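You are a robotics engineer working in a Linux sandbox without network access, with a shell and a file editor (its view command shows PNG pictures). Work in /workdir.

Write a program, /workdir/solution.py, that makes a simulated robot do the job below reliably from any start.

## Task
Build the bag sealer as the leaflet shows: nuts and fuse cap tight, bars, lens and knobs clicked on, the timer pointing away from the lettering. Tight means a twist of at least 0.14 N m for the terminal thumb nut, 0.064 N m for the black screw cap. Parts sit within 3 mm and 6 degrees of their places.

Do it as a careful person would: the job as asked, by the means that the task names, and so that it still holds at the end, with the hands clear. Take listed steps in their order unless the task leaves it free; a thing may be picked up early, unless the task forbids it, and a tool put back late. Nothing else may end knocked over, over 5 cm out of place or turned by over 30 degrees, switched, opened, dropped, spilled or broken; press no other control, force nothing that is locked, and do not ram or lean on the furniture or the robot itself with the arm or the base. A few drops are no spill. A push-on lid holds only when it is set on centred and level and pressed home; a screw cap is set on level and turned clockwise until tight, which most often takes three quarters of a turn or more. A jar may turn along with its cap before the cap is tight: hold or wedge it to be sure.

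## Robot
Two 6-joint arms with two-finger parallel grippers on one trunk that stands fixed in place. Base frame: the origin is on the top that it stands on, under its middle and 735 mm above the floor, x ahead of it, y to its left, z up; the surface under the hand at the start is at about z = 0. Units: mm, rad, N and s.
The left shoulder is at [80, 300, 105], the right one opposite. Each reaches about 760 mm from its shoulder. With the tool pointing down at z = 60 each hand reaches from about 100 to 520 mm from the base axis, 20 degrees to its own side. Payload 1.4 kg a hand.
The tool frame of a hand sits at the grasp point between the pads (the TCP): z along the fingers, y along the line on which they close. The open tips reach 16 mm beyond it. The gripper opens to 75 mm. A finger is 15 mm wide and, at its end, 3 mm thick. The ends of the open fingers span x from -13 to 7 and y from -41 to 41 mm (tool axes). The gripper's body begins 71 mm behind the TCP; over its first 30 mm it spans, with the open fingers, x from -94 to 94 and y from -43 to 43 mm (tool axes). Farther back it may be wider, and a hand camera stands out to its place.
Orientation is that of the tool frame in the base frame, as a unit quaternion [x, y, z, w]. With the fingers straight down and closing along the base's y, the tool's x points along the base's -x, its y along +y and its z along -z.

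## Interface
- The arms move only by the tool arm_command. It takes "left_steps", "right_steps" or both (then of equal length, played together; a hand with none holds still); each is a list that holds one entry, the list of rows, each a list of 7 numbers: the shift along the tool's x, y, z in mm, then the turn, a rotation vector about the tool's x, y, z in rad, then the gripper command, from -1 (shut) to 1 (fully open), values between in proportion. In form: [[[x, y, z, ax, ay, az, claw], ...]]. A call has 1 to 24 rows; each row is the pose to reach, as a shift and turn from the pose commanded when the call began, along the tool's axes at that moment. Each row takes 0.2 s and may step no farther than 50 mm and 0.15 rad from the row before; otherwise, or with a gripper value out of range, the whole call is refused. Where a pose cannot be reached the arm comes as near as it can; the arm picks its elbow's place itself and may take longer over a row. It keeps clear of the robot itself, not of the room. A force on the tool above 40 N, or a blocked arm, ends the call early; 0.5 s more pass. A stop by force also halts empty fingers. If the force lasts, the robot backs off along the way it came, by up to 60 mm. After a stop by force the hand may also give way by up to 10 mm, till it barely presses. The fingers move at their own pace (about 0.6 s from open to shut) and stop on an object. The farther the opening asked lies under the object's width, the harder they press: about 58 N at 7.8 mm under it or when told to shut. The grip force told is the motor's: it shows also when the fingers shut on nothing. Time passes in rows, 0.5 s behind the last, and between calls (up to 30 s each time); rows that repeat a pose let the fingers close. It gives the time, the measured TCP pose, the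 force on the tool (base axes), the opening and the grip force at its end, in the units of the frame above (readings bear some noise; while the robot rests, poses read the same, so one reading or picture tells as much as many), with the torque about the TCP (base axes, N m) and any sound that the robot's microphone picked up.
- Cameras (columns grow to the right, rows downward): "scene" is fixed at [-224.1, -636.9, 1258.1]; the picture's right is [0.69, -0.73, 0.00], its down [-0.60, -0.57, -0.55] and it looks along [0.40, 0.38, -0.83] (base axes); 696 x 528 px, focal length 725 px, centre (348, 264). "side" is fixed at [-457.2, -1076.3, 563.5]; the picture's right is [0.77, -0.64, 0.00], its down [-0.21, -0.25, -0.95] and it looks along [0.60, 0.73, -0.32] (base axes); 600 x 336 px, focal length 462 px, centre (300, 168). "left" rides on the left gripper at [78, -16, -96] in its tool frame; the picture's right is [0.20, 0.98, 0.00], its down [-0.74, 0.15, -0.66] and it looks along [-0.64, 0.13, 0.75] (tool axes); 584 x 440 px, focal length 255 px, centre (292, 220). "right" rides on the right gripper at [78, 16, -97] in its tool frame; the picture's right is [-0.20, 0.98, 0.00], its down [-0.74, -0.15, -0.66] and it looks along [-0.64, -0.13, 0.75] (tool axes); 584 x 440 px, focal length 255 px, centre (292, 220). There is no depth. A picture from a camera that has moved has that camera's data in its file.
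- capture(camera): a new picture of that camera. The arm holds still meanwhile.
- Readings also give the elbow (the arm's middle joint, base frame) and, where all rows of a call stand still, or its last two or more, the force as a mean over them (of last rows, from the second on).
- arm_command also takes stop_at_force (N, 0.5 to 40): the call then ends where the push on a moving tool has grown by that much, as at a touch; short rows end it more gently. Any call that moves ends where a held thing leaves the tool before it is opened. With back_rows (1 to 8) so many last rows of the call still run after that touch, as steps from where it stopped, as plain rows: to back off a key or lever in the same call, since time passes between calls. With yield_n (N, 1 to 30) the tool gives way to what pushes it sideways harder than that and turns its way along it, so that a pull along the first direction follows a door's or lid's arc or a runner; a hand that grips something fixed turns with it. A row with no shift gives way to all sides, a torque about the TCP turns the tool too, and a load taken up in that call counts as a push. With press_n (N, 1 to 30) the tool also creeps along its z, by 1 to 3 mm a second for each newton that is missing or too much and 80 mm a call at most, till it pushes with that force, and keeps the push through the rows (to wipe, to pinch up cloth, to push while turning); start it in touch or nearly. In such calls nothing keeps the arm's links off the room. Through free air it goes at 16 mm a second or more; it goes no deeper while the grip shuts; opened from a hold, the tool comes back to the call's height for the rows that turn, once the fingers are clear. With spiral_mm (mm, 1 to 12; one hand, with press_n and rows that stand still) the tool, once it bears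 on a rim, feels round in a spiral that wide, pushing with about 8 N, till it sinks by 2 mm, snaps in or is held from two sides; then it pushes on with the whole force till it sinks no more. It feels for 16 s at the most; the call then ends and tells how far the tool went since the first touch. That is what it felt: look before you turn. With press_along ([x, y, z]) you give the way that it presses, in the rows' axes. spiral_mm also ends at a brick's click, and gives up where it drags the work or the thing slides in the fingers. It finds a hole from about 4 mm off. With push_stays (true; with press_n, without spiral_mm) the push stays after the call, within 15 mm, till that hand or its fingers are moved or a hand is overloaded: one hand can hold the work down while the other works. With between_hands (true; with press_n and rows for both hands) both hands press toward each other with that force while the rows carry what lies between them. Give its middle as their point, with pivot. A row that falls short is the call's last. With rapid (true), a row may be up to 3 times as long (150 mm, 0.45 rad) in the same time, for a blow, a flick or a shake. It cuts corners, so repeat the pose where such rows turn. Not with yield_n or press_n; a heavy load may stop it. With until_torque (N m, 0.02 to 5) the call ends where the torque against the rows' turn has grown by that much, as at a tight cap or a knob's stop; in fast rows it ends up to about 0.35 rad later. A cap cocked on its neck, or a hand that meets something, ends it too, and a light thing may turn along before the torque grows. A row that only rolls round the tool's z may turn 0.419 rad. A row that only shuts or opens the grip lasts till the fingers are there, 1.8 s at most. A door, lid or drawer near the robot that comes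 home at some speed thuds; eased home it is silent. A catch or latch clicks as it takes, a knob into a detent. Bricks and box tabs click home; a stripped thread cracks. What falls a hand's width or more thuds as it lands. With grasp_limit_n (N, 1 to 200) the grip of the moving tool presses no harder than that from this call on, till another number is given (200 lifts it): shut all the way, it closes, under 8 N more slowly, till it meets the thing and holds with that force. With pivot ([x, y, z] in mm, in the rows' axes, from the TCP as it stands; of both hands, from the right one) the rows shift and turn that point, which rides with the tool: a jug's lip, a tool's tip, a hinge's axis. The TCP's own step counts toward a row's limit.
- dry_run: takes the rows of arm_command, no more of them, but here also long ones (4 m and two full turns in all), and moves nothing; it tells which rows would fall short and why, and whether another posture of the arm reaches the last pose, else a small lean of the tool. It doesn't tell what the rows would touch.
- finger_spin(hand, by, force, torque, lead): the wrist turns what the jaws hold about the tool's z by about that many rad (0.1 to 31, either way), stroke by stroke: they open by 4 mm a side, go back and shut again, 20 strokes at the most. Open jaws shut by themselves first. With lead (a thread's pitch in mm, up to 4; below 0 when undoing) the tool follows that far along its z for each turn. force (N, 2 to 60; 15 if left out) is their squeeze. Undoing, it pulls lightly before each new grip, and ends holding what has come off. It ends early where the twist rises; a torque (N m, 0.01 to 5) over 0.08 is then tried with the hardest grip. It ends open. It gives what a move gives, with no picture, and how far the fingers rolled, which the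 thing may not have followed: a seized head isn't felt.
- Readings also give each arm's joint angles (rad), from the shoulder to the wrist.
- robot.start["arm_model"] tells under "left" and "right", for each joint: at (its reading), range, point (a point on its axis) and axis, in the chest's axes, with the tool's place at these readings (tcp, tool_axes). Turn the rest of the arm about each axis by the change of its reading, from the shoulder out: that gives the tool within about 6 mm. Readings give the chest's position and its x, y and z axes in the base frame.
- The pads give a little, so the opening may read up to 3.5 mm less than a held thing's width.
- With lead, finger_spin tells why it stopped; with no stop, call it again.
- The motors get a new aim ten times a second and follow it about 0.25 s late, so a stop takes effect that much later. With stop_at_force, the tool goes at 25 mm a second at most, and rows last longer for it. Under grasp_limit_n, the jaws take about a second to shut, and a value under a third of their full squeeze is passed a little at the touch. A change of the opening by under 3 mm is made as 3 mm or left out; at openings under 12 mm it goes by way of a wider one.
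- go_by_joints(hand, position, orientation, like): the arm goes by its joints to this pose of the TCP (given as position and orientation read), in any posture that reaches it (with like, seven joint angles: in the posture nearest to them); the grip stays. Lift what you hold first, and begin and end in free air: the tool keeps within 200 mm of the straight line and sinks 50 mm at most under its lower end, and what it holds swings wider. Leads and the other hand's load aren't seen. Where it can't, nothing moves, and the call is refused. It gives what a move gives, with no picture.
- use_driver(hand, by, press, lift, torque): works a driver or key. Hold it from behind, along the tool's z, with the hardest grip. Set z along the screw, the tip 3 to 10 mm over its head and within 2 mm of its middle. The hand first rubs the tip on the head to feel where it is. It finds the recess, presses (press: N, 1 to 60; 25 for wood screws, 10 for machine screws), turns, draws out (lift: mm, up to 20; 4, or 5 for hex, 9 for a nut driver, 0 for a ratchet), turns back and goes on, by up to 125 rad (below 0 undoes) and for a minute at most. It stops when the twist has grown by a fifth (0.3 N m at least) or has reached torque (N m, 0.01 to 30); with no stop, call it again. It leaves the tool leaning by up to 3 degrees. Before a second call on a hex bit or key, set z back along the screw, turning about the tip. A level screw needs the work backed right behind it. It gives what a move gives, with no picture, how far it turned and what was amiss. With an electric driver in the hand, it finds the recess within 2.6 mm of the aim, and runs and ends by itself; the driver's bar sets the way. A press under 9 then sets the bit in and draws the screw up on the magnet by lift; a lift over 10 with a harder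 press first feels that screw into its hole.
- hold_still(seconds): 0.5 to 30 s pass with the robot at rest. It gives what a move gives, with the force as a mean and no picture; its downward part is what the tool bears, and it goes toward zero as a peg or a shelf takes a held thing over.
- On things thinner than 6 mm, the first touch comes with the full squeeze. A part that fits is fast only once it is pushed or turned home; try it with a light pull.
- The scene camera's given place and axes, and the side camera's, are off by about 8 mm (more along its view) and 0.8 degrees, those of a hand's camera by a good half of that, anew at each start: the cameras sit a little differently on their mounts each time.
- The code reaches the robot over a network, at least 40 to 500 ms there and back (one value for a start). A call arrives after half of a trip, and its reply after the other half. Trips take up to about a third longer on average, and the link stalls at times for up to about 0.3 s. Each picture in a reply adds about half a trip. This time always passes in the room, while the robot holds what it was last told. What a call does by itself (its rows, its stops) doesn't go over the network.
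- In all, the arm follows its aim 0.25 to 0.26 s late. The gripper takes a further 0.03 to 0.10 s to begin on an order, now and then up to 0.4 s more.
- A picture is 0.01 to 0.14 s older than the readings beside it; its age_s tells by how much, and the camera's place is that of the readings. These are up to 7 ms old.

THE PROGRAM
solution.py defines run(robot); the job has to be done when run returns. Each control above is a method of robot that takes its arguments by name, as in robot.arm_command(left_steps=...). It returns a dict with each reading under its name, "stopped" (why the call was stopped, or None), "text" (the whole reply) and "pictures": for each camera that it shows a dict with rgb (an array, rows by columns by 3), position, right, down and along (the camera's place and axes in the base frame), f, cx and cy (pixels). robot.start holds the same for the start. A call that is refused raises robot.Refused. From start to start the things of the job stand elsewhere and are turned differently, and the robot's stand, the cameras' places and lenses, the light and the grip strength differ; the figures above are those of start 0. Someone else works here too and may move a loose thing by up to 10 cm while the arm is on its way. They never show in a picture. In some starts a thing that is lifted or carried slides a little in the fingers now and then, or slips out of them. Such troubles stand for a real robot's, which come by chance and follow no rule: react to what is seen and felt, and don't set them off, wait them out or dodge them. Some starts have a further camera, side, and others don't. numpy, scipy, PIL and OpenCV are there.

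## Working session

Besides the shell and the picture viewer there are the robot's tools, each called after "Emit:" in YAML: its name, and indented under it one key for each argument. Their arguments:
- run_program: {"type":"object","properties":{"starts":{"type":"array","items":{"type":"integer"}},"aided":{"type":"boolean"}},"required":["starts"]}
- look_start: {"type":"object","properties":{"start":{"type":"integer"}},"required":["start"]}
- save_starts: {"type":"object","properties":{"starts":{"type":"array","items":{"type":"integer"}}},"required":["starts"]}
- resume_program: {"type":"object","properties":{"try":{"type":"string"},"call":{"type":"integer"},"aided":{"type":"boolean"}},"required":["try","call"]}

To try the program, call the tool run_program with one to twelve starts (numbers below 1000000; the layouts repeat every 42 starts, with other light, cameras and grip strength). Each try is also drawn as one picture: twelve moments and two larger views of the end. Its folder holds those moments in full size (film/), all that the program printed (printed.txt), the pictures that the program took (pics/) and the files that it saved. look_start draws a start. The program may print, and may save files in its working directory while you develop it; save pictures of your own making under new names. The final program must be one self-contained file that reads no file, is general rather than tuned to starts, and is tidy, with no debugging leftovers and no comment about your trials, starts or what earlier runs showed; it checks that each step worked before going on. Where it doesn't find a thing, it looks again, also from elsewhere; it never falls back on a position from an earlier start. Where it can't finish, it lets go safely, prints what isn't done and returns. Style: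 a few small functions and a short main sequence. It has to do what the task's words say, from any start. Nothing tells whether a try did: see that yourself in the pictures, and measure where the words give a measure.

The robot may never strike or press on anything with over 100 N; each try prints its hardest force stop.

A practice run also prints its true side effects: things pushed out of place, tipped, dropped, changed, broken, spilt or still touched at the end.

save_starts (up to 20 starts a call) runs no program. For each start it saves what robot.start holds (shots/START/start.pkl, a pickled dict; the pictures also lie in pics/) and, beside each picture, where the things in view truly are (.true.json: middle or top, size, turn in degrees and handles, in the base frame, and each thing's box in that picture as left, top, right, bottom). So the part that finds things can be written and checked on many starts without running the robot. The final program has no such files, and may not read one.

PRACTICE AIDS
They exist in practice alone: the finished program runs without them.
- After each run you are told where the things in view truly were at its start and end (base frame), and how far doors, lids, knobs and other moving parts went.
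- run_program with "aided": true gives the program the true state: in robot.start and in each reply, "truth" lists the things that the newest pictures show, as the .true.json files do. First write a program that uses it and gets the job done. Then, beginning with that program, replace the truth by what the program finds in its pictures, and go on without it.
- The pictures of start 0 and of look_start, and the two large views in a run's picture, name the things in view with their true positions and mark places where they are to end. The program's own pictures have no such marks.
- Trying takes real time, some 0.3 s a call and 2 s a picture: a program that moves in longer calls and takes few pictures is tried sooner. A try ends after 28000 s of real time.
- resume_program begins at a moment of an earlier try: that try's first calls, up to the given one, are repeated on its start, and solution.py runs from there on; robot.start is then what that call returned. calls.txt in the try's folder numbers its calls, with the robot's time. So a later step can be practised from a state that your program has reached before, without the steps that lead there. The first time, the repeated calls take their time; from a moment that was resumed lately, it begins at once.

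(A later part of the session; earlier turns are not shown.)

```bash
cd /workdir && cat src/g_plan.py src/h_cell.py
```

```text
# ---------------------------------------------------------------- the parts, how each may be held, and where it goes

class Thing:
    def __init__(self, name, shape, T=None, outline=None):
        self.name, self.shape, self.T, self.outline = name, shape, T, outline or shape


@dataclass
class Grip:
    """A point of a part between the pads, the hand's pose on the part, and the part's width there."""
    contact: np.ndarray
    tool: np.ndarray
    width: float
    cost: float
    final: bool


RESTS = {"insulator": (0, 90), "strip": (0,), "bar": (0, 98), "spring": (0, 90), "fuse": (0, 90), "lever": (0,), "pin": (90,), "knob": (0, 120, 180)}
TILTS = np.arange(-180, 180, 7.5)


class Part(Thing):
    """
    seat: its place on its base. depth: how far above that it first meets the base. stop: how far above it the
    sliding ends. turns: its symmetry about z. holds: (x, z, width) of the places to grip it by; those with a
    turn of the hand added serve only to lay it down anew. twist: the torque that makes it tight.
    """

    def __init__(self, name, base, seat, depth, stop, turns, holds, squeeze, clicks=False, twist=0.0):
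        super().__init__(name, SHAPES[name], outline=Shape(SHAPES[name].solids[:1]) if name == "pin" else None)
        self.base, self.seat, self.depth, self.stop = base, seat, depth, stop
        self.squeeze, self.clicks, self.twist = squeeze, clicks, twist
        self.points = self.shape.sample(5)
        self.middle = (self.shape.points.min(0) + self.shape.points.max(0)) / 2
        self.round = np.ptp(self.shape.points[:, 0]) < 90
        self.symmetries = turn(Z, np.arange(turns) * 360 / turns)
        self.rests = RESTS.get(name, (0, 90, 180))
        self.perches = {"lever": (13, 0), "strip": (9, 0)}.get(name, (0,))
        self.steady, self.done, self.sure = False, False, 0.33 if name == "fuse" else 0.45
        self.grips = []
        spins = [0] if turns > 1 else range(0, 360, 15 if self.round else 180)
        for (k, (x, z, width, *spare)), spin, inset in itertools.product(enumerate(holds), spins, (7, 11, 13)):
            tools = at(x, 0, z) @ turn(Z, spin) @ (*spare, np.eye(4))[0] @ turn(Y, TILTS + 180) @ at(1, 0, -inset)
            cost = 0.25 * (k > 0) + 0.3 * (inset > 7) + 1.2 * (inset > 11) + len(spare)
            self.grips += [Grip(np.array([x, 0, z]), tool, width, cost, not spare) for tool in tools]

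    @property
    def goal(self):
        return self.base.T @ self.seat

    def ends(self, z):
        """The points at this height that have to be in place: one for a round part, else two."""
        return np.array([(0, 0, z)] if self.round else [(-60, 0, z), (60, 0, z)])


def parts(body):
    """The parts in the leaflet's order."""
    along = lambda z, width, *xs: [(x, z, width) for x in xs]
    lever = Part("lever", body, HINGE @ turn(Y, -9.5), 25, 0, 1, along(3.5, 25.4, 60, 40, 85), 58)
    return [Part("insulator", body, SEAL, 6.4, 0, 2, along(10.5, 14, 0, -22, 22), 30),
            Part("strip", body, SEAL @ at(0, 0, 15.7), 16.5, 8, 2, along(0.8, 6, 0, -25, 25), 15),
            *(Part("nut", body, SEAL @ at(82 * k, 0, 19.3), 12.9, 6, 24, [(0, 10, 20.7)], 30, twist=0.14) for k in SIDES),
            Part("cover", body, SEAL, 16.8, 0, 2, along(13.5, 19, 0, -20, 20), 15),
            *(Part("bar", body, SEAL @ at(0, 18.8 * k, 1.4), 9.8, 5, 2, [(0, 25, 9.4), (0, 23, 25.4, turn(Z, 90))], 58, True) for k in (1, -1)),
            Part("spring", body, SPRING_PEG, 17.7, 0, 24, [(0, 31, 17)], 15),
            Part("fuse", body, HOLDER, 19.2, 4, 24, [(0, 27, 6)], 15),
            Part("timer", body, DIAL @ at(0, 0, 1.8), 10.8, 5, 1, [(0, 11, 28)], 58, True),
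            Part("lens", body, LAMP, 8.8, 3.5, 24, [(0, 7.5, 15.5)], 40, True),
            Part("cap", body, HOLDER @ at(0, 0, 5.2), 27, 6, 24, [(0, 20, 23), (0, 15, 29.7, ACROSS)], 30, twist=0.064),
            lever,
            Part("pin", body, HINGE @ at(0, -19.6) @ ACROSS, 46, 0, 24, [(0, 11, 17.4), (0, -12, 5.4, turn(Z, 0))], 58),
            Part("knob", lever, at(262, 0, 10.5), 12, 6, 24, [(0, 26, 39)], 58, True)]


# ---------------------------------------------------------------- free room

BULK = Shape([*(box((-94, 94), (y, y + 21.5), (-101, -71), BLACK) for y in (-43, 0, 21.5)), box((-94, 100), (-55, 55), (-130, -101), BLACK),
              lathe([(30, -225), (62, -190), (62, -145)], BLACK, at(-44), 8)]).sample(14)


@functools.cache
def finger_points(gap):
    return fingers(gap).sample(3.5)


class Ground:
    """The heights of the things on the table, in cells of 1 mm."""
    corner, size = np.array([-150, -750]), np.array([950, 1550])

    def __init__(self, things):
        self.grown = {0: np.zeros(self.size, np.float32)}
        for thing in things:
            for solid in thing.shape.solids:
                ends = place(thing.T, solid.points)[:, :2] - self.corner
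                (x0, y0), (x1, y1) = np.clip([ends.min(0) - 1, ends.max(0) + 2], 0, self.size).astype(int)
                a, b, c, d = np.float32(solid.planes @ inv(thing.T) @ at(*self.corner)).T[..., None, None]
                x, y = np.ogrid[x0:x1, y0:y1]
                level = -(a * np.float32(x) + b * np.float32(y) + d) / np.where(abs(c) < 1e-4, 1e-4, c)
                upper = c.ravel() > -1e-4
                top, cells = level[upper].min(0), self.grown[0][x0:x1, y0:y1]
                np.maximum(cells, np.where(top >= level[~upper].max(0), top, 0), out=cells)

    def heights(self, points, margin):
        """The height of all that lies within the margin of each point."""
        if margin not in self.grown:
            self.grown[margin] = cv2.dilate(self.grown[0], np.ones((2 * margin + 1,) * 2, np.uint8))
        cells = np.clip(points[..., :2] - self.corner + 0.5, 0, self.size - 1).astype(int)
        return self.grown[margin][cells[..., 0], cells[..., 1]]

    def gap(self, points, margin):
        return (points[..., 2] - self.heights(points, margin)).min(-1)

    def clearance(self, tools, gap, margin, load=np.zeros((0, 3))):
        """By how much the hand and its load keep the margin at each of the poses."""
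        points, bulk = np.vstack([finger_points(round(gap)), load]), max(margin, 7)
        return np.minimum(self.gap(place(tools, points), margin) - margin, self.gap(place(tools, BULK), bulk) - bulk)

    def opening(self, tool, width):
        """The widest useful opening of the fingers round something this wide."""
        return next((width + extra for extra in (16, 12, 9) if self.clearance(tool, width + extra, 2) > -1), width + 6)


# ---------------------------------------------------------------- choosing grips and ways

def effort(arm, tools, ground, width, push=0):
    """How awkward each pose is for a hand that opens round something this wide, and pushes down; endless where it cannot."""
    lean = np.degrees(np.arccos(np.clip(-tools[..., 2, 2], -1, 1)))
    cost = (lean / 30) ** 2 + (tools[..., 2, 1] / 0.25) ** 2
    good = (lean < 62) & (abs(tools[..., 2, 1]) < 0.6)
    if good.any():
        q, room = arm.chain.solve(tools[good] @ inv(moved(np.eye(4), arm.flaw(arm.chain.zero))))
        if push:
            strain = -push * (tools[good][:, 2:3, :3] @ arm.chain.jacobian(q)[:, :3])[:, 0] / STIFFNESS
            room = np.minimum(room, arm.chain.solve(arm.chain.forward(q + strain))[1] + 0.06)
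            cost[good] += (norm(strain[:, 3:], axis=1) / 0.2) ** 4
        cost[good] += (0.25 / np.maximum(room, 0.01)) ** 2
        good[good] = room > 0.09
    if good.any():
        tight = np.minimum(ground.clearance(tools[good], width, 1), ground.clearance(tools[good], width + 6, 1))
        cost[good] += 1.5 * (ground.clearance(tools[good], width + 12, 3) < -1) + 0.7 * (tight < 1.5) + (tight < 0) * (8 - 4 * tight)
        good[good] = tight > -3
    return np.where(good, cost, np.inf)


def options(arms, part, ground, *places):
    """For each arm and grip: which of the part's symmetric poses suits best at all of the places (pose, push), and its cost."""
    tools = part.symmetries @ np.array([grip.tool for grip in part.grips])[:, None]
    widths, cost = np.array([grip.width for grip in part.grips]), np.zeros((2, *tools.shape[:2]))
    for (k, arm), (T, push), width in itertools.product(enumerate(arms), places, set(widths)):
        cost[k, widths == width] += effort(arm, T @ tools[widths == width], ground, width, push) / len(places)
    return places[0][0] @ part.symmetries[cost.argmin(2)], cost.min(2) + [grip.cost for grip in part.grips]


def resting_places(cell, part, ground):
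    """Poses in which a part may be laid down for a new grip, on free and level spots all over the table."""
    tilts = [tilt for tilt in part.rests if tilt < 100 and (part.name, tilt) != ("fuse", 0)]
    yaws = lambda tilt: range(0, 360, 30) if tilt or len(part.symmetries) == 1 else range(0, 180, 180 if part.round else 30)
    ways = [turn(Z, yaw) @ turn(X, tilt) @ pose(-part.middle) for tilt in tilts for yaw in yaws(tilt)]
    shifts = np.array(sorted(itertools.product(range(-48, 49, 12), range(-72, 73, 24), [0]), key=norm))
    for way, x, y in itertools.product(ways, (190, 290, 390), (-330, -160, 0, 160, 330)):
        spots, points = shifts + [x, y, 0], place(way, part.points)
        under, level = spots[:, None] + points * [1.3, 1.3, 0], cell.level(spots)
        free = (cell.level(under) == level[:, None]).all(1) & (ground.heights(under, 10).max(1) < level + 2)
        free &= (level < DECK) | (way[2, 2] > 0.9)
        for k in np.flatnonzero(free)[:1]:
            yield at(*spots[k, :2], level[k] - points[:, 2].min()) @ way


def plan(cell, part):
    """The first move on the cheapest way to the seat: arm, grip, the part's pose as taken and as put, and whether that is the seat."""
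    ground = cell.ground(part)
    starts, taking = options(cell.arms, part, ground, (part.T, 0))
    home = (part.goal, 28) if part.clicks else (part.goal @ at(0, 0, part.stop), 0)
    ends, seating = options(cell.arms, part, ground, home, (part.goal @ at(0, 0, part.depth + 3), 0))
    onward = seating = seating + np.where([grip.final for grip in part.grips], 0, np.inf)
    spots = [options(cell.arms, part, ground, (T, 0)) for T in resting_places(cell, part, ground)] if (taking + seating).min() > 7 else []
    if spots:
        poses, costs = map(np.array, zip(*spots))
        slants = np.arange(-5, 6) if part.name == "bar" else np.arange(-3, 4)
        putting = np.array([np.roll(costs.reshape(len(spots), 2, -1, len(TILTS)), -k, 3).reshape(costs.shape) + 3.4 * abs(k / slants[-1]) ** 3 for k in slants])
        for _ in range(3):
            via = putting + 4 + (costs + onward).min((1, 2))[:, None, None]
            onward = np.minimum(seating, via.min((0, 1)))
    k, g = np.unravel_index((taking + onward).argmin(), taking.shape)
    log('plan',part.name,cell.arms[k].side,'take %.1f on %.1f direct %.1f'%(taking[k,g],onward[k,g],(taking+seating).min()),'spots',len(spots),'contact',part.grips[g].contact,'tilt',TILTS[g%len(TILTS)],'inset %.0f'%(inv(part.grips[g].tool)@np.r_[part.grips[g].contact,1])[2])
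    if not np.isfinite(taking + onward)[k, g]:
        raise Trouble(f"no hand can get the {part.name} to its place")
    if seating[k, g] <= onward[k, g]:
        return cell.arms[k], part.grips[g], starts[k, g], part.goal @ inv(home[0]) @ ends[k, g], True
    slant, spot = np.unravel_index(via[:, :, k, g].argmin(), via.shape[:2])
    other = g - g % len(TILTS) + (g + slants[slant]) % len(TILTS)
    return cell.arms[k], part.grips[g], starts[k, g], poses[spot, k, other] @ part.grips[other].tool @ inv(part.grips[g].tool), False


def best_stroke(cell, part):
    """The arm, and the longest clockwise run of its hand's poses round a part that is to be screwed down."""
    ground, runs = cell.ground(part), []
    for arm, grip in itertools.product(cell.arms, part.grips[:2 * len(TILTS)]):
        tools = part.goal @ turn(Z, -np.arange(0, 720, 7.5)) @ grip.tool
        cost = np.tile(effort(arm, tools[:48], ground, grip.width + 6), 2)
        for good, run in itertools.groupby(range(96), key=lambda k: cost[k] < 6):
            run = list(run)[:24]
            if good:
                runs.append((len(run) - 3 * (cost[run].mean() + 5 * grip.cost), arm, grip, tools[run]))
    if not runs or len(max(runs, key=lambda run: run[0])[3]) < 4:
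        raise Trouble(f"no hand can turn the {part.name}")
    return max(runs, key=lambda run: run[0])[1:]


# ---------------------------------------------------------------- the work cell

SURVEY = [(0, 340, 175, 9, 0), (0, 430, 150, 13, 0), (25, 430, 150, 13, 0), (40, 340, 175, 9, 0), (15, 340, 175, 9, 0),
          (35, 230, 175, 5, 0), (30, 180, 165, 3, 100), (-10, 230, 175, 5, 0), (-30, 180, 165, 3, -100), (-55, 230, 175, 5, 0),
          (-70, 330, 175, 9, 0), (-45, 340, 175, 9, 0), (-30, 430, 150, 13, 0), (-15, 340, 175, 9, 0)]
PARKED = (25, 300, 175, 9, 0)


def posture(arm, outward, radius, height, pitch, roll):
    """Joint angles for a hand that is swung outward from straight ahead, mirrored for the right arm."""
    k = 1 if arm.side == "left" else -1
    T = at(*arm.chain.points[0, :2]) @ turn(Z, outward * k) @ at(radius, 0, height) @ turn(Y, -pitch) @ turn(Z, roll * k) @ DOWN
    return arm.chain.solve(T)[0][0]


class Cell:
    """The two arms and all that is known to be on the table."""

    def __init__(self, robot):
        self.arms = [Arm(robot, side) for side in ("left", "right")]
        self.body, self.rest = Thing("body", body_shape()), Thing("rest", REST)
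        self.parts = parts(self.body)
        self.trays = [Thing("tray", tray_shape(colour), outline=tray_outline(colour)) for colour in (BLUE, GREY)]
        posts = [rod(55, 0, 110, BLACK, at(30, -20)), *(rod(45, 0, 300, BLACK, at(*arm.chain.points[0, :2])) for arm in self.arms)]
        self.obstacles = [Thing("posts", Shape(posts), np.eye(4))]
        self.views, self.surveys, self.known = [], 0, False

    def things(self, *but):
        return [thing for thing in (self.body, *self.trays, self.rest, *self.parts) if thing.T is not None and thing not in but]

    def scenery(self, *but):
        return [(thing.shape, thing.T) for thing in self.things(*but)]

    def ground(self, *but):
        return Ground(self.things(*but) + self.obstacles)

    def level(self, points):
        """The height of the table, the tray or the body's deck under each point."""
        within = lambda thing, *half: (abs(place(inv(thing.T), points)[..., :2]) < half).all(-1)
        return np.maximum(DECK * within(self.body, 175, 55), 6 * (within(self.trays[0], 103, 118) | within(self.trays[1], 103, 118)))

    def survey(self):
        """Looks over the table with each hand, each time from other places, and finds each camera's colour cast and place."""
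        ground, shift, self.views = self.ground(), [8 * np.sin(2 * self.surveys), 0, 0, 0, 0], []
        self.surveys += 1
        for arm in self.arms:
            arm.anchor()
            self.travel(arm, posture(arm, *PARKED))
            arm.open(75)
        for arm in self.arms:
            views = []
            for stop in SURVEY:
                choices = posture(arm, *np.add(stop, shift)) + np.outer(np.arange(0, 0.6, 0.05), UP)
                self.travel(arm, choices[np.argmax(ground.clearance(arm.forward(choices), 75, 20) > 0)], ground)
                views.append(arm.look())
            self.travel(arm, posture(arm, *PARKED), ground)
            gain = TABLE / np.median([tone for view in views for tone in table_tone(view.rgb)], 0)
            arm.gain = arm.gain * gain
            for view in views:
                view.rgb *= gain
                view.T, view.near = arm.given, []
            arm.mount = inv(fit(fingers(75), np.eye(4), doubt((2.5, 2.9, 6), 0.4, arm.given), views[::4]).T) @ arm.given
            for view in views:
                view.near = [(fingers(75, 0.7), inv(arm.mount))]
            self.views += views
        self.place_views()

    def place_views(self):
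        for view in self.views:
            view.tool = moved(view.read, view.slopes @ view.arm.flaws)
            view.T = view.tool @ view.arm.mount

    def calibrate(self, marks, blurs):
        """Finds the flaws of both arms together with the places of some large things."""
        cov = block_diag(*[np.diag(FLAW_SIZE ** 2)] * 2, *[doubt((15, 15, 0.01), (0.001, 0.001, 4))] * len(marks))
        slots = np.split(np.eye(len(cov)), np.cumsum([len(FLAW_SIZE)] * 2 + [6] * len(marks))[:-1])
        for blur in blurs:
            sights = []
            for view, (mark, slot) in itertools.product(self.views, zip(marks, slots[2:])):
                if view.pixels(place(mark.T, mark.outline.points))[1].mean() > 0.2:
                    frame = inv(mark.T) @ view.tool
                    H = slot - adjoint(frame) @ view.slopes @ slots[self.arms.index(view.arm)]
                    sights.append(Sight(view, mark.outline, mark.T, [(m.outline, m.T) for m in marks if m is not mark], H, doubt(0.5, 0.2, frame)))
            found = align(sights, cov, 400, blur, sum((FLAW_MEAN - arm.flaws) @ slot for arm, slot in zip(self.arms, slots)))
            for arm, slot in zip(self.arms, slots):
                arm.flaws = arm.flaws + slot @ found.step
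            for mark, slot in zip(marks, slots[2:]):
                mark.T = moved(mark.T, slot @ found.step)
            self.place_views()
        log('calibrated', found.support)

    def travel(self, arm, goal, ground=None):
        """Goes to these joint angles, with the shoulder raised on the way as far as the things on the table ask."""
        ground, start = ground or self.ground(), arm.chain.solve(arm.aim)[0][0]
        load = place(arm.hold, arm.load.points) if arm.load else np.zeros((0, 3))
        arm.offset = np.zeros(6)
        for margin, lifts in itertools.product((16, 6), sorted(itertools.product((0, 0.1, 0.2, 0.35, 0.5, 0.7), repeat=2), key=sum)):
            path = np.array([start, goal]) + np.outer(lifts, UP)
            if ground.clearance(arm.forward(np.linspace(*path, 40)), arm.gap, margin, load).min() > 0:
                return arm.follow([q for q, lift in zip(path, lifts) if lift] + [goal], 30 if arm.load else 45)
        raise Trouble(f"the {arm.side} arm has no free way")

    def approach(self, arm, tool, least):
        """Goes to where the hand is safely above a pose, the other hand out of the way. Gives that height."""
        other = self.arms[arm is self.arms[0]]
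        if abs(other.q - posture(other, *PARKED)).max() > 0.1:
            self.travel(other, posture(other, *PARKED))
        ground, load = self.ground(), place(arm.hold, arm.load.points) if arm.load else np.zeros((0, 3))
        height = next((h for h in range(least, 140, 10) if ground.clearance(arm.forward(arm.raised(tool, h)), arm.gap, 10, load) > 4), 140)
        self.travel(arm, arm.raised(tool, height), ground)
        return height

    def locate(self, arm):
        """Takes a picture and corrects the hand's pose by how the body shows in it."""
        view, body, tool = arm.look(), self.body, arm.tool
        others = self.scenery(body) + ([(arm.load.shape, arm.held)] if arm.load else [])
        fits = (fit(body.shape, body.T, doubt(size, size / 3, inv(body.T) @ tool), [view], others, count=1500) for size in (1.5, 5))
        found = next((found for found in fits if found.support > 0.35), None)
        if not found:
            snap(view,[(body.shape,body.T)],'lost')
            raise Trouble("the body is not where it was")
        change = twist(inv(tool) @ body.T @ inv(found.T) @ tool)
        log('    locate %.2f'%(found.support), change*DEG)
        arm.offset = arm.offset + change
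        view.T = arm.tool @ arm.mount
        return view

    def measure(self, arm, view):
        """Finds how the part sits in the fingers, also if it has slid in them."""
        part, tool = arm.load, arm.tool
        if not arm.holds:
            raise Trouble(f"the {part.name} is not well in the fingers")
        frame = inv(arm.taken) @ pose(place(arm.taken, arm.grip.contact))
        found, slid = (fit(part.shape, tool @ arm.taken, doubt((mm, 0.2, mm), (1, degrees, 0.7), frame), [view], self.scenery())
                       for mm, degrees in ((1, 2), (4, 10)))
        log('    measure %.2f %.2f'%(found.support,slid.support), adjoint(inv(frame))@found.step*DEG, adjoint(inv(frame))@slid.step*DEG if slid.support>found.support+.03 else '')
        if slid.support > found.support + 0.08:
            found, arm.taken = slid, inv(tool) @ slid.T
        arm.hold = inv(tool) @ found.T
        snap(view,[(part.shape,found.T),(self.body.shape,self.body.T)],'m_'+part.name)
```

```bash
cd /workdir && cat src/i_find.py
```

```text
# ---------------------------------------------------------------- finding things

RIMS = {"cap": 9.5, "lens": 6.4, "timer": 7}
# the order of the search, and the height at which each part shows best from above; 0: by its glitter, not its colour
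SEEK_AT = {"lever": 30, "insulator": 13, "strip": 13, "cover": 13, "bar": 13, "knob": 30, "pin": 13, "timer": 13,
           "cap": 13, "lens": 13, "nut": 13, "spring": 0, "fuse": 0}
CELL = 2
GRID = np.dstack(np.mgrid[40:680:CELL, -600:640:CELL]).astype(np.float32)


def grown(mask, cells):
    return cv2.dilate(mask.astype(np.uint8), np.ones((2 * cells + 1,) * 2, np.uint8)) > 0


def mosaic(views, heights, things):
    """The table from above: the mean colour in which the views show each cell at its height."""
    points = np.dstack([GRID, heights + 0 * GRID[..., 0]])
    total, weights = np.zeros(points.shape, np.float32), np.zeros(points.shape[:2], np.float32)
    for view in views:
        uv, shown = view.pixels(points)
        hidden = np.zeros(shown[2::4, 2::4].shape, bool)
        hidden[shown[2::4, 2::4]] = view.cast(things, points[2::4, 2::4][shown[2::4, 2::4]])[0] < 0
        distance = norm(points - view.T[:3, 3], axis=2)
        weight = (shown & (distance < 520) & ~grown(hidden, 1).repeat(4, 0).repeat(4, 1)) * (300 / distance) ** 3
        total += weight[..., None] * view.colours(uv)
        weights += weight
    return np.where(weights[..., None] > 0, total / (weights[..., None] + 1e-9), TABLE).astype(np.float32)


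def stencil(shape, T):
    """The colours of a shape from above, round the origin; -1 beside it."""
    reach = (abs(place(T, shape.points)[:, :2]).max(0) / CELL).astype(int) + 5
    cells = np.dstack([*np.mgrid[-reach[0]:reach[0] + 1, -reach[1]:reach[1] + 1] * CELL, np.zeros(2 * reach + 1)])
    solid = shape.cast(place(inv(T), 1e4 * Z), place(inv(T), cells.reshape(-1, 3)))[1]
    return np.where(solid >= 0, shape.colours[solid], -1).reshape(cells.shape[:2])


def matches(shape, turns, evidence, count):
    """The places at which the evidence of each colour best fits the shape from above, each with the turns that suit it."""
    scores = []
    for T in turns:
        colours = stencil(shape, T)
        ring = grown(colours >= 0, 4) & ~grown(colours >= 0, 1)
        masks = [(colour, colours == colour) for colour in set(colours.flat) - {-1} if (colours == colour).sum() > 8]
        scores.append(np.mean([cv2.filter2D(evidence(colour), -1, mask / mask.sum() - ring / ring.sum()) for colour, mask in masks], 0))
    scores = np.array(scores)
    best = scores.max(0)
    for _ in range(count):
        i, j = np.unravel_index(best.argmax(), best.shape)
        near = scores[:, max(i - 1, 0):i + 2, max(j - 1, 0):j + 2].max((1, 2))
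        yield best[i, j], [at(*GRID[i, j]) @ turns[k] for k in np.argsort(-near) if near[k] >= 0.8 * near.max() or k == 0]
        best[norm(GRID - GRID[i, j], axis=2) < 20] = -1


def find_block(cell, thing, colour, length, width, height):
    """Puts a large thing where a rectangle of its colour shows, facing as it did."""
    evidence = likeness(mosaic(cell.views, height, [] if thing is cell.body else [(cell.body.shape, cell.body.T)]), colour)
    block = Shape([box((-length / 2, length / 2), (-width / 2, width / 2), (0, 1), colour)])
    score, (T, *_) = next(matches(block, turn(Z, np.arange(-180, 0, 3)), lambda _: evidence, 1))
    log(thing.name,'%.2f'%score,T[:2,3],'%.0f'%np.degrees(np.arctan2(T[1,0],T[0,0])))
    if score < 0.15:
        raise Trouble(f"the {thing.name} is not to be seen")
    thing.T = T if thing.T is None or T[:3, 0] @ thing.T[:3, 0] > 0 else T @ turn(Z, 180)


def find_furniture(cell):
    """Finds the body, the trays and the leaflet, and calibrates the arms on them."""
    body, bare = cell.body, not cell.parts[0].done
    find_block(cell, body, TEAL, 350, 110, DECK)
    if bare:
        turn_right_way(cell, body, doubt(12, 3))
    cell.calibrate([body], (25, 6))
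    for tray, colour in zip(cell.trays, (BLUE, GREY)):
        find_block(cell, tray, colour, 210, 240, 8)
    cell.calibrate([body, *cell.trays], (12, 4))
    if bare:
        for tray in cell.trays:
            turn_right_way(cell, tray, doubt(0.5, 0.1))
    scenery = cell.scenery(*cell.parts)
    evidence = likeness(mosaic(cell.views, 2, scenery), WHITE) * (GRID[..., 0] > cell.trays[1].T[0, 3] + 60)
    foot = Shape([box((0, 40), (-212, 212), (0, 1), WHITE)])
    T = next(matches(foot, turn(Z, np.arange(-20, 21, 4)), lambda _: evidence, 1))[1][0]
    found = fit(LEAFLET, T, doubt((12, 15, 0.01), (0.01, 0.5, 3)), facing(cell.views, T, scenery, 14), scenery, (0.5, 0.2), 200)
    log('leaflet %.2f'%found.support,T[:2,3],found.T[:2,3])
    cell.obstacles[1:] = [Thing("leaflet", LEAFLET, found.T)]


def turn_right_way(cell, thing, cov):
    views = facing(cell.views, at(0, 0, 110) @ thing.T, [], 6)
    fits = [fit(thing.shape, thing.T @ turn(Z, half), cov, views, slack=(0.5, 0.2) if cov[0, 0] < 1 else (5, 2), count=1500) for half in (0, 180)]
    log('  way',thing.name,['%.3f'%f.support for f in fits])
    if fits[1].support > fits[0].support:
        thing.T = thing.T @ turn(Z, 180)


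def facing(views, T, things, count):
    """The nearest views that show a place."""
    point = T[:3, 3] + 6 * Z
    views = [view for view in views if view.pixels(point)[1] and view.cast(things, point[None])[0][0] > -8]
    return sorted(views, key=lambda view: norm(view.T[:3, 3] - point))[:count]


def sparkle(view):
    """A view that shows how much fine detail there is at each pixel."""
    blue, view = np.log(view.rgb[..., 2:].repeat(3, 2) + 15), copy.copy(view)
    view.rgb = cv2.GaussianBlur(abs(blue - cv2.GaussianBlur(blue, (0, 0), 2)), (0, 0), 2)
    return view


def still_there(cell, part, views):
    """Whether the views show a part about where it was last seen."""
    views = [] if part.T is None else facing(views, part.T @ pose(part.middle), cell.scenery(part), 6)
    found = views and fit(part.shape, part.T, doubt(2, 3, pose(part.middle)), views, cell.scenery(part), (0.4, 0.15), 300)
    if found: log('    still',part.name,'%.2f'%found.support)
    part.T = found.T if found and found.support > part.sure else None
    return part.T is not None


def seek(cell, wanted, views):
    """Finds these parts in the views. Those that don't show are left without a pose."""
    cells = np.dstack([GRID, GRID[..., 0]])
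    level, body = cell.level(cells), [(thing.shape, thing.T) for thing in (cell.body, cell.obstacles[-1])]
    raised = Ground([cell.body]).heights(GRID, 4) > np.maximum(level + 1, DECK - 5)
    backdrops = {WOOD: 1, TEAL: level > 6, BLACK: (GRID[..., 0] < 128) & (abs(abs(GRID[..., 1]) - 300) < 112),
                 **{colour: Ground([tray]).heights(GRID, 12) > 0 for colour, tray in zip((BLUE, GREY), cell.trays)}}
    layer = functools.cache(lambda height: mosaic(views, np.maximum(level - 6, 0) + height, body))

    @functools.cache
    def evidence(height, colour):
        if not height:
            detail = mosaic([sparkle(view) for view in views], np.maximum(level - 6, 0) + 20, body)[..., 0]
            return np.float32(np.minimum(detail / 0.15, 1) * (detail < 1) * ~raised)
        plain = [where * likeness(layer(height), tone) for tone, where in backdrops.items()]
        return np.float32((1 - np.max(plain, 0)) * likeness(layer(height), colour) * ~raised)

    for part in sorted([part for part in wanted if not still_there(cell, part, views)], key=lambda part: list(SEEK_AT).index(part.name)):
        free, best = cell.ground(cell.body, *cell.trays).heights(GRID, 4) == 0, part.sure
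        if not SEEK_AT[part.name]:
            free = free * np.where(cell.ground().heights(GRID, 12) > level + 2, 0.35, 1)
        for score, poses in matches(part.outline, lying(part), lambda colour: evidence(SEEK_AT[part.name], colour) * np.float32(free), 6):
            found = best_pose(cell, part, poses, views)
            log('   ',part.name,'%.2f'%score,len(poses),'%.2f'%found.support,place(found.T,part.middle),'%.0f'%angle(found.T[:3,2],Z))
            if found.support > best:
                best, part.T = found.support, found.T
            if best > part.sure + 0.15:
                break
        if part.name == "lever" and cell.rest.T is None:
            cell.rest.T = part.T
    for part in wanted:
        if part.T is not None:
            settle_down(cell, part, facing(views, part.T @ pose(part.middle), cell.scenery(part), 6) or views[:1])


def lying(part):
    """The ways in which a part may lie, about the spot that shows best."""
    tilts = part.rests + (35,) * (part.name == "nut")
    spot, step = (9 * Z, 15) if part.name == "pin" else (part.middle, 30 if part.round else 6)
    yaws = lambda tilt: range(0, 360 if tilt % 180 or part.name == "lever" else 1 if part.round else 180, step)
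    return [turn(Z, yaw) @ turn(X, tilt) @ pose(-spot) for tilt in tilts for yaw in yaws(tilt)]


def best_pose(cell, part, poses, views):
    """Of some rough poses, the one that the pictures bear out best."""
    scenery, middle = cell.scenery(), pose(part.middle)
    level = cell.level(place(poses[0], part.middle)) + part.perches[0]
    poses = [at(0, 0, level - place(T, part.points)[:, 2].min()) @ T for T in poses[:26]]
    views = facing(views, poses[0] @ middle, scenery, 6)
    if not views:
        return Fit(None, 0.0, T=poses[0])
    cov = doubt((2.5, 2.5, 2) if part.round else (8, 2.5, 2.5), (10, 10, 0.01) if part.round else (4, 1.5, 4), middle)
    fits = [fit(part.shape, T, cov, views[:4], scenery, (0.4, 0.15), 80 if part.round else 200) for T in poses]
    fits = [fit(part.shape, f.T, cov / 2, views, scenery, (0.4, 0.15), 300) for f in sorted(fits, key=lambda f: -f.support)[:3]]
    for found in fits:
        sunk = cell.level(place(found.T, part.middle)) - place(found.T, part.points)[:, 2].min()
        found.support -= 0.03 * (max(sunk - 5, 0) + (abs(angle(found.T[:3, 2], Z) - part.rests[0]) > 20))
    return max(fits, key=lambda found: found.support)


def settle_down(cell, part, views):
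    """Tells which way a part points, and lays it exactly on what is under it unless it leans."""
    turn_round(part, views)
    if part.name == "timer":
        turned = part.T @ turn(Z, np.arange(0, 360, 3))
        part.T = min(turned, key=lambda T: shade(views, T, [(0, y, 18) for y in range(4, 12)], Z))
    T, centre = laid_flat(cell, part, part.T), place(part.T, part.middle)
    free, flat = (fit(part.shape, U, doubt(*size, inv(U) @ pose(centre)), views, cell.scenery(part), (1.0, 0.3), 300)
                  for U, size in ((part.T, (1, 1)), (T, ((2, 2, 0.01), (0.01, 0.01, 1)))))
    lean, shift = angle(T[2, :3], part.T[2, :3]), norm(place(T, part.middle) - centre)
    part.steady = shift < 6 and lean < 22 and flat.support > free.support - (0.2 if lean < 3 else 0.07 if part.name != "pin" else 0.02)
    log('      down',part.name,part.steady,'%.1f %.1f  %.2f %.2f'%(angle(T[2, :3], part.T[2, :3]),norm(T[:3, 3] - part.T[:3, 3]),free.support,flat.support))
    part.T = flat.T if part.steady else free.T


def laid_flat(cell, part, T):
    """The nearest pose in which a part rests on what is under it."""
    side, centre = unit(T[2, :3] * [part.round, 1, 0] + 1e-6 * Y), place(T, part.middle)
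    up = T[:3, :3] @ max((np.sin(tilt) * side + np.cos(tilt) * Z for tilt in rad(part.rests)), key=lambda up: up @ T[2, :3])
    T = pose(centre, unit(np.cross(up, Z)) * rad(angle(up, Z))) @ pose(-centre) @ T
    over = place(T, part.shape.points)[:, 2].min() - cell.level(centre)
    return at(0, 0, min(np.subtract(part.perches, over), key=abs)) @ T


def shade(views, T, points, normal):
    """The mean log brightness of some points of a face, over the views that it faces."""
    points, normal = place(T, points), T[:3, :3] @ normal
    weights = np.array([max(0, unit(view.T[:3, 3] - points[0]) @ normal - 0.25) / norm(view.T[:3, 3] - points[0]) ** 2 for view in views])
    return weights @ [np.log(view.colours(view.pixels(points)[0][None])[..., 0].mean() + 5) for view in views] / (weights.sum() + 1e-7)


def turn_round(part, views):
    """Turns the pose of a part with a bore end over end if the dark middle shows at the other end. True if it does so."""
    if part.name not in RIMS:
        return False
    ring = RIMS[part.name] * turn(Z, np.arange(0, 360, 30))[:, :3, 0]
    poses = part.T, part.T @ pose(2 * part.middle) @ turn(X, 180)
    rims, middles = (np.array([shade(views, T, size * ring, -Z) for T in poses]) for size in (1, 0.35))
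    dark = (rims - middles - 0.15) * (rims > 0)
    log('      bore',part.name,dark*100)
    part.T = poses[int(dark[1] > dark[0] + 0.05)]
    return part.T is poses[1]
```

```bash
cd /workdir && cat src/j_move.py src/k_main.py src/x_log.py src/x_truth.py
```

```text
# ---------------------------------------------------------------- taking a part and laying it down

def clamped(part, grip, hold):
    """How a part that lies between the open fingers will sit once they have shut on it."""
    rolls = part.round and abs(grip.tool[2, 1]) < 0.5
    axis, contact = hold[:3, :3] @ (Z if rolls else grip.tool[:3, 1]), place(hold, grip.contact)
    return pose(contact * [1, 0, 1], np.cross(axis, unit(axis * [1, 0, 1]) if rolls else Y)) @ pose(-contact) @ hold


def reach_for(cell, arm, part, grip):
    """Comes down round a part step by step, looking at it after each. False if it proves to lie the other way round."""
    known, views, lean = part.T, [], 0.5 if part.steady else 4
    arm.open(cell.ground(part).opening(known @ grip.tool, grip.width))
    top = cell.approach(arm, known @ grip.tool, 40)
    cov = doubt((3, 3, 2), (lean, lean, 4 if part.round else 1.5), inv(known) @ pose(place(known, part.middle)))
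    if len(part.symmetries) > 2:
        cov[5] = cov[:, 5] = 0
    for height in [*range(top, 30, -25), 14, 0]:
        goal = arm.raised(part.T @ grip.tool, height)
        arm.creep(goal)
        if height < 30:
            arm.settle(arm.forward(goal), place(inv(grip.tool), part.ends(0) / 3 + grip.contact), 1.2)
        views.append(arm.look())
        found = fit(part.shape, known, cov, views, cell.scenery(part), (0.3, 0.1), 300)
        part.T = moved(known, found.steps[-1])
        log('    see h%d'%height,np.array(found.supports)*100, twist(inv(known)@part.T)*DEG, 'miss', twist(inv(arm.tool)@part.T@grip.tool)*DEG)
        snap(views[-1],[(part.shape,part.T)],'p_'+part.name)
        if found.support < 0.6 * part.sure:
            raise Trouble(f"the {part.name} is not where it was")
        if height == 14 and turn_round(part, views):
            arm.creep(arm.raised(arm.tool, 30))
            return False
    return True


def pick(cell, arm, part, grip):
    """Grips the part that lies between the fingers, lifts it and looks how it sits."""
    arm.hold = arm.taken = clamped(part, grip, inv(arm.tool) @ part.T)
    arm.grip, arm.source = grip, part.T
    arm.shut(part.squeeze)
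    log('  gap', arm.gap, 'width', grip.width, arm.reply[arm.side+'_grasp_force'])
    if not arm.holds:
        arm.open(grip.width + 10)
        raise Trouble(f"the fingers did not shut on the {part.name} alone")
    arm.load, part.T = part, None
    arm.creep(arm.raised(arm.tool, 25))
    cell.measure(arm, arm.look())


def release(cell, arm):
    part, tool = arm.load, arm.tool
    part.T, part.steady, arm.load = arm.held, False, None
    arm.open(min(cell.ground(part).opening(tool, arm.grip.width), arm.grip.width + 12))
    arm.creep(arm.raised(tool @ at(0, 0, -8), 20))


def set_down(cell, arm, T):
    """Lays the held part down in about this pose, which may be a little aslant, and lets it go."""
    part, tool = arm.load, T @ arm.grip.tool
    floor = place(laid_flat(cell, part, T), part.points)[:, 2].min()
    top = cell.approach(arm, tool, 25)
    cell.measure(arm, arm.look())
    tool = at(0, 0, floor - place(tool @ arm.hold, part.points)[:, 2].min()) @ tool
    for height in (*range(top, 10, -20), 3, -2):
        arm.creep(arm.raised(tool, height), 3)
    release(cell, arm)
    part.T = laid_flat(cell, part, part.T)


# ---------------------------------------------------------------- putting a part in its place

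PECKS = [(0, 0), (0, 0), (0.7, 0), (-0.7, 0), (0, 0.7), (0, -0.7)]


def heights(arm, seat):
    """How far the ends of the held part still are from a seat, along the way in."""
    return place(inv(seat) @ arm.held, arm.load.ends(0))[:, 2]


def before(arm, entry, distance):
    """The joint angles that hold the part this far before its entry; from above, those that differ in the shoulder alone."""
    if entry[2, 2] > 0.9:
        return (arm.swung if distance < 10 else arm.raised)(entry @ inv(arm.hold), distance)
    return arm.raised(entry @ at(0, 0, min(distance, 8)) @ inv(arm.hold), max(distance - 8, 0))


def take_bearings(cell, arm):
    """Looks where the hand is, how the part sits in it, and how the thing stands that is to take the part."""
    view, base = cell.locate(arm), arm.load.base
    cell.measure(arm, view)
    if base is not cell.body:
        others = cell.scenery(base) + [(arm.load.shape, arm.held)]
        base.T = fit(base.shape, base.T, doubt((0.5, 0.5, 0.3), (0.7, 1, 0.4)), [view], others, count=800).T
        log('    base',twist(inv(base.goal)@base.T)*DEG)


def line_up(cell, arm, offset):
    """Brings the part to 5 mm before its entry, till the picture shows it there."""
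    part = arm.load
    for _ in range(5):
        take_bearings(cell, arm)
        entry = part.goal @ at(*offset, part.depth)
        goal, points = arm.forward(before(arm, entry, 5)), place(arm.hold, part.ends(part.points[:, 2].min()))
        miss = (place(goal, points) - place(arm.tool, points)) @ entry[:3, :3]
        log('  miss', miss.ravel(), 'tilt %.1f'%angle(goal[:3,2],arm.tool[:3,2]), 't', arm.reply['t'])
        if norm(miss[:, :2], axis=1).max() < 0.55 and abs(miss[:, 2]).max() < 2.8:
            return
        arm.settle(goal, points, 0.4, entry)


def lower(arm, height):
    """Lowers the hand by the shoulder alone, so that friction keeps the other joints where they are."""
    aim, q = arm.chain.solve(np.array([arm.aim, arm.read]))[0]
    drops = np.minimum(np.arange(2, height + 4, 2), height) / norm(arm.read[:2, 3] - arm.chain.points[0, :2])
    path = np.tile(aim, (len(drops), 1))
    path[:, 1] = q[1] + arm.lead(q, -UP)[1] + drops
    arm.play(path)


def wiggle(arm, way):
    """Pushes lightly and rocks the wrist round, to free a part that has caught."""
    push, around = arm.strain(4 * way), np.arange(16) * np.pi / 4
    rocking = np.outer(np.cos(around), [0, 0, 0, 1, 0, 0]) + np.outer(np.sin(around), [0, 0, 0, 0, 1, 1])
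    arm.bear(np.vstack([push + rocking * (arm.lead(arm.q, np.ones(6)) + 0.008), push, push]))


def slide_in(arm, seat):
    """Feeds the part toward its seat, to its stop or till it will go no farther."""
    part, wiggles = arm.load, 2
    while (left := heights(arm, seat).mean() - part.stop) > 0.8:
        step = min(left + 2, 6)
        arm.creep(arm.joints(seat @ at(0, 0, part.stop + left - step) @ inv(arm.hold)), 2.5)
        state(arm,seat,'  slid')
        if left - (heights(arm, seat).mean() - part.stop) < 0.3 * step:
            if left < 2.5 or not wiggles:
                return
            wiggles -= 1
            wiggle(arm, -seat[:3, 2])
            state(arm,seat,'  wiggled')


def insert(cell, arm):
    """Brings the held part over its seat and slides it in; where it catches, draws back and aims anew."""
    part = arm.load
    upright, entry = part.goal[2, 2] > 0.9, part.goal @ at(0, 0, part.depth)
    top = cell.approach(arm, entry @ at(0, 0, 0 if upright else 8) @ inv(arm.hold), 25)
    take_bearings(cell, arm)
    for distance in (*range(top, 15, -20), 6):
        arm.creep(before(arm, entry, distance))
    for offset in PECKS:
        line_up(cell, arm, offset)
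        seat = part.goal @ at(*offset)
        state(arm,seat,'  lined')
        if upright:
            lower(arm, heights(arm, seat).mean() - part.depth + 3)
            state(arm,seat,'  lowered')
        slide_in(arm, seat)
        take_bearings(cell, arm)
        state(arm,part.goal,'  looked')
        truth_log(cell,arm,part)
        if heights(arm, part.goal).max() < part.stop + 2.6:
            return
        draw_out(arm)
    raise Trouble(f"the {part.name} does not go in")


def draw_out(arm):
    """Takes the held part back along its way in, to before its entry."""
    part = arm.load
    for height in np.r_[heights(arm, part.goal).mean() + 12:part.depth:12, part.depth + 7]:
        arm.creep(arm.joints(part.goal @ at(0, 0, height) @ inv(arm.hold)))


def push_home(arm):
    """Pushes the part harder and harder till it snaps on."""
    way, arm.sounds = -arm.held[:3, 2], ""
    with contextlib.suppress(Trouble):
        for force in range(10, 39, 4):
            strain = arm.strain(force * way)
            arm.bear(np.array([(arm.lag + strain) / 2, strain, strain, strain]))
            state(arm,arm.load.goal,'  push %d'%force)
            if "snap" in arm.sounds or "click" in arm.sounds:
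                break
    for share in (0.5, 0, 0):
        arm.bear(np.array([share * arm.lag] * 2))
    state(arm,arm.load.goal,'  relaxed')
    return "snap" in arm.sounds or "click" in arm.sounds


def push_on_lever(cell, arm):
    """Follows the lever down with the knob till it bears, pushes the knob home there, and lets the lever up again."""
    hinge, start = cell.body.T @ HINGE, arm.tool
    swings = hinge @ turn(Y, np.arange(0, 16, 1.5)) @ inv(hinge)
    for k, swing in enumerate(swings):
        arm.creep(arm.joints(swing @ start))
        log('  swing',k*1.5,(arm.tool-swing@start)[:3,3],arm.reply[arm.side+'_wrist_force'])
        if (arm.tool - swing @ start)[2, 3] > 11:
            break
    truth_log(cell,arm,arm.load)
    snapped = push_home(arm)
    seated = arm.load.goal @ inv(arm.hold) if snapped else start
    for swing in swings[max(k - 3, 0)::-1]:
        arm.creep(arm.joints(swing @ seated))
    return snapped


def inspect(cell, arm, part):
    """Looks where a part lies that has been let go."""
    view, frame = cell.locate(arm), pose(part.middle)
    seat = part.goal @ at(0, 0, part.stop * bool(part.twist))
    exact, loose = (fit(part.shape, T, doubt(mm, degrees, frame), [view], cell.scenery(part), count=500)
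                    for T, mm, degrees in ((seat, (0.7, 0.7, 0.4), 1), (part.T, (2.5, 2.5, 2), 3)))
    part.T = loose.T if loose.support > exact.support + 0.06 else exact.T
    log('  inspect %.2f %.2f'%(exact.support,loose.support),twist(inv(part.goal)@exact.T)*DEG,twist(inv(part.goal)@loose.T)*DEG)
    snap(view,[(part.shape,part.T)],'r_'+part.name)
    truth_log(cell,arm,part)
    if max(exact.support, loose.support) < 0.6 * part.sure:
        raise Trouble(f"the {part.name} is not where it was let go")


def in_place(part):
    """Whether a part is known to lie at its seat, or on its thread."""
    if part.T is None:
        return False
    ends = part.ends(part.middle[2])
    for T in inv(part.goal) @ part.T @ part.symmetries:
        miss = place(T, ends) - ends
        pointed = len(part.symmetries) > 1 or angle(T[:3, 1], Y) < 5
        if pointed and T[2, 2] > 0.99 and norm(miss[:, :2], axis=1).max() < 2.4 and miss[:, 2].mean() < 2.4 + part.stop * bool(part.twist):
            return True
    return False


# ---------------------------------------------------------------- screwing

def tighten(cell, part):
    """Turns a nut or cap clockwise, stroke by stroke, with a grip that slips once it is tight."""
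    arm, grip, tools = best_stroke(cell, part)
    log('stroke',arm.side,len(tools)*7.5,'lean %.0f'%angle(tools[0,:3,2],-Z))
    arm.open(grip.width + 12)
    top = cell.approach(arm, tools[0], 25)
    cell.locate(arm)
    for height in (*range(top, 10, -20), 0):
        arm.creep(arm.raised(tools[0], height))
    cell.locate(arm)
    path = arm.solve(tools)[0]
    for force in dev_forces(cell,arm,part):
        arm.settle(tools[0], place(inv(grip.tool), [grip.contact]), 1.5)
        arm.shut(force)
        arm.trace(path + arm.strain(-2 * Z))
        r=arm.reply; log('  stroke',force,'gap',arm.gap,r[arm.side+'_grasp_force'],'torque',r[arm.side+'_wrist_torque'],'F',r[arm.side+'_wrist_force'],'lag',arm.lag*1000,'t',r['t'])
        arm.open(grip.width + 12)
        arm.trace(path[::-1])
    arm.creep(arm.raised(arm.tool, 25))


# ---------------------------------------------------------------- the job

def look_round(cell):
    """Finds the furniture and all parts that are not yet mounted."""
    cell.survey()
    find_furniture(cell)
    for part in cell.parts:
        if part.done:
            part.T = part.goal
        elif part.name == "fuse" and part.T is None:
            part.T = cell.trays[1].T @ SOCKET @ at(0, 0, 6)
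    seek(cell, [part for part in cell.parts if not part.done], cell.views)
    cell.known = True
    dev_report(cell)


def let_go(cell):
    """Puts back what a hand still holds, and lifts both hands."""
    for arm in cell.arms:
        with contextlib.suppress(Trouble):
            if arm.load and arm.holds:
                if norm((arm.held - arm.load.goal)[:3, 3]) < arm.load.depth + 4:
                    draw_out(arm)
                set_down(cell, arm, arm.source)
        with contextlib.suppress(Trouble):
            if arm.claw < -0.99:
                arm.load = None
                arm.open(arm.gap + 12)
            arm.creep(arm.raised(arm.tool, 30))


def move(cell, part):
    """One move of a part: into its place, or to where it can be gripped better."""
    arm, grip, part.T, goal, final = plan(cell, part)
    if not reach_for(cell, arm, part, grip):
        return
    pick(cell, arm, part, grip)
    if not final:
        set_down(cell, arm, goal)
        truth_log(cell,arm,part)
        return
    part.seat = inv(part.base.T) @ goal
    insert(cell, arm)
    snapped = part.clicks and (push_home(arm) if part.base is cell.body else push_on_lever(cell, arm))
    release(cell, arm)
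    inspect(cell, arm, part)
    if snapped and not in_place(part):
        log('  SNAPPED BUT NOT IN PLACE')
        part.T = part.goal


def mount(cell, part):
    """Gets one part into its place and fast; after any trouble, looks round anew and goes on from what is there."""
    for _ in range(6):
        try:
            if not cell.known or part.T is None:
                look_round(cell)
            if part.T is None:
                raise Trouble(f"the {part.name} is not to be seen")
            for _ in range(7):
                if not in_place(part):
                    move(cell, part)
            if in_place(part):
                if part.twist:
                    tighten(cell, part)
                part.done, part.T = True, part.goal
                return
        except Trouble as trouble:
            log('TROUBLE',trouble)
            let_go(cell)
            cell.known = False
    raise Trouble(f"the {part.name} could not be mounted")


def run(robot):
    watch(robot)
    cell = Cell(robot)
    try:
        for part in cell.parts:
            log('==',part.name,'t',max(a.reply['t'] for a in cell.arms),'cpu %.0f'%time.process_time())
            mount(cell, part)
    except (Trouble, robot.Refused) as trouble:
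        print(f"Stopped, as {trouble}. Not done:", ", ".join(part.name for part in cell.parts if not part.done))
        let_go(cell)
    for arm in cell.arms:
        with contextlib.suppress(Trouble):
            cell.travel(arm, posture(arm, *PARKED))
    log('end t',max(a.reply['t'] for a in cell.arms),'cpu',time.process_time())
import pickle,time,re,traceback
LOG=open('log.txt','w')
np.set_printoptions(suppress=True,linewidth=200,precision=1)
def log(*a): print(*a,file=LOG,flush=True)
DEG=np.r_[1,1,1,57.3,57.3,57.3]
SNAPS=[0]
def snap(view,items,name):
    SNAPS[0]+=1
    pickle.dump(dict(rgb=cv2.imencode('.jpg',np.clip(view.rgb,0,255).astype(np.uint8)[...,::-1],[1,95])[1],T=view.T,items=[([k for k,s in SHAPES.items() if s is sh] or ['body'])[0:1]+[T] for sh,T in items],gap=view.arm.gap,mount=view.arm.mount),open('s%03d_%s.pkl'%(SNAPS[0],name),'wb'))
def sound(arm):
    return ' | '.join(l for l in arm.reply['text'].split('\n') if l and not re.match(r'(t:|stops so far|left_|right_|chest|(left|right) joints allow)',l))
def heard(arm):
    if sound(arm) and arm.reply['t']>0: log('      >>',sound(arm)[:200],[k for k in arm.reply if not re.match(r'(t$|left|right|chest|stopped|text|pictures|truth)',k)])
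def state(arm,seat,tag):
    D=inv(seat)@arm.held
    log(tag,D[:3,3],'tilt %.1f'%angle(D[:3,2],Z),'' if len(arm.load.symmetries)>2 else 'yaw %.1f'%np.degrees(np.arctan2(D[1,0],D[0,0])),'F',np.array(arm.reply[arm.side+'_wrist_force'])@seat[:3,:3],'gap',arm.gap)
def truth_log(cell,arm,part): pass
CREEP=open('creep.txt','w')
def crept(arm,start,change):
    print(arm.side,arm.load.name if arm.load else '-',*('%.4f'%v for v in np.r_[start,change,arm.chain.solve(arm.read)[0][0]-start-change,arm.lead(start+change,np.ones(6))]),file=CREEP,flush=True)
NAMES={'insulator':'white insulator bar','strip':'heating strip','nut':'terminal thumb nut','cover':'brown non-stick cover','bar':'clamp bar','spring':'return spring','fuse':'fuse','timer':'white timer knob','lens':'orange lamp lens','cap':'black screw cap','lever':'sealer arm','pin':'red hinge pin','knob':'black push knob'}
def guess(part,t,sign=1):
    C=at(*t['centre'])@turn(Z,t['yaw'])
    R=turn(X,90) if part.name=='pin' else turn(X,sign*t['tilt'])
    return C@R@pose(-part.middle)
TRUTH={}
def watch(robot):
    cap=robot.capture
    def take(T):
        for t in T: TRUTH[(t['name'],round(t['centre'][0]/8),round(t['centre'][1]/8))]=t
    robot.truth=[]; take(robot.start.get('truth',[]))
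    def capture(**k):
        r=cap(**k); take(r.get('truth',[])); robot.truth=r.get('truth',[]); return r
    robot.capture=capture
def from_truth(cell):
    get=lambda n:[t for t in TRUTH.values() if t['name']==n]; flat=lambda t:at(*t['centre'][:2])@turn(Z,t['yaw'])
    find_furniture(cell); seen={}; SH=cell.body.T@inv(flat(get('sealer body')[0])); SH=at(*(cell.body.T-flat(get('sealer body')[0]))[:3,3])
    for p in cell.parts:
        k=seen[p.name]=seen.get(p.name,-1)+1; t=get(NAMES[p.name])[k]; best=None
        G=[guess(p,t)]
        if t['tilt']>2 or p.name=='pin':
            C=at(*t['centre']); G=[C@turn(Z,y)@turn(X,90 if p.name=='pin' else t['tilt'])@pose(-p.middle) for y in (np.arange(0,360,30) if p.round else t['yaw']+np.array([0,180]))]
        for T in G:
            T=SH@T
            V=sorted([v for v in cell.views if v.pixels(T[:3,3])[1] and v.cast(cell.scenery(),place(T,p.middle[None]))[0][0]>-1],key=lambda v:norm(v.T[:3,3]-T[:3,3]))[:5]
            F=fit(p.shape,T,doubt(3,12 if len(G)>2 else 1,pose(p.middle)),V,cell.scenery(),slack=(.5,.15),count=200)
            if best is None or F.support>best.support: best=F
        p.T=best.T; p.steady=t['tilt']<2; p.T=laid_flat(cell,p,p.T) if p.steady and p.name!='fuse' else p.T
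        if p.name=='lever': cell.rest.T=p.T
        if p.name=='cap': settle_down(cell,p,facing(cell.views,p.T@pose(p.middle),cell.scenery(p),6))
        log(p.name,'%.2f'%best.support,place(p.T,p.middle),t['centre'],'tilt %.0f'%angle(p.T[:3,2],Z),t['tilt'])
def true_of(robot,part,B):
    L=[t for t in robot.truth if t['name']==NAMES[part.name]]; b=[t for t in robot.truth if t['name']=='sealer body']
    B0=B
    if b: B=at(*b[0]['centre'][:2])@turn(Z,b[0]['yaw'])
    want=place(B@inv(B0)@part.goal,part.middle)
    if not L: return None
    t=min(L,key=lambda t:norm(t['centre']-want)); return (t['centre']-want)@B[:3,:3],t['tilt'],(t['yaw']-np.degrees(np.arctan2(B[1,0],B[0,0]))+180)%360-180
def truth_log(cell,arm,part):
    arm.robot.capture(camera=arm.side); LAST[0]=r=true_of(arm.robot,part,cell.body.T); log('  TRUE',part.name,r)
LAST=[None]
LAST=[None]
def dev_forces(cell,arm,part):
    H=[]
    for k in range(24):
        truth_log(cell,arm,part); H.append(LAST[0])
        if k>3 and None not in H[-3:] and abs(H[-1][2]-H[-3][2])<10: break
        yield 30 if part.twist>.1 else 15
    for f in ((45,58) if part.twist>.1 else (30,58)):
        yield f
        truth_log(cell,arm,part)
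def dev_report(cell):
    T=list(TRUTH.values()); TRUTH.clear()
    for p in cell.parts:
        L=[t for t in T if t['name']==NAMES[p.name]]
        if p.done or not L: continue
        if p.T is None: log('RES',p.name,'NOT FOUND',[t['centre'] for t in L]); continue
        m=place(p.T,p.middle); t=min(L,key=lambda t:norm(t['centre']-m)); log('RES',p.name,m,m-t['centre'],'tilt %.0f/%d'%(angle(p.T[:3,2],Z),t['tilt']),p.steady)
```

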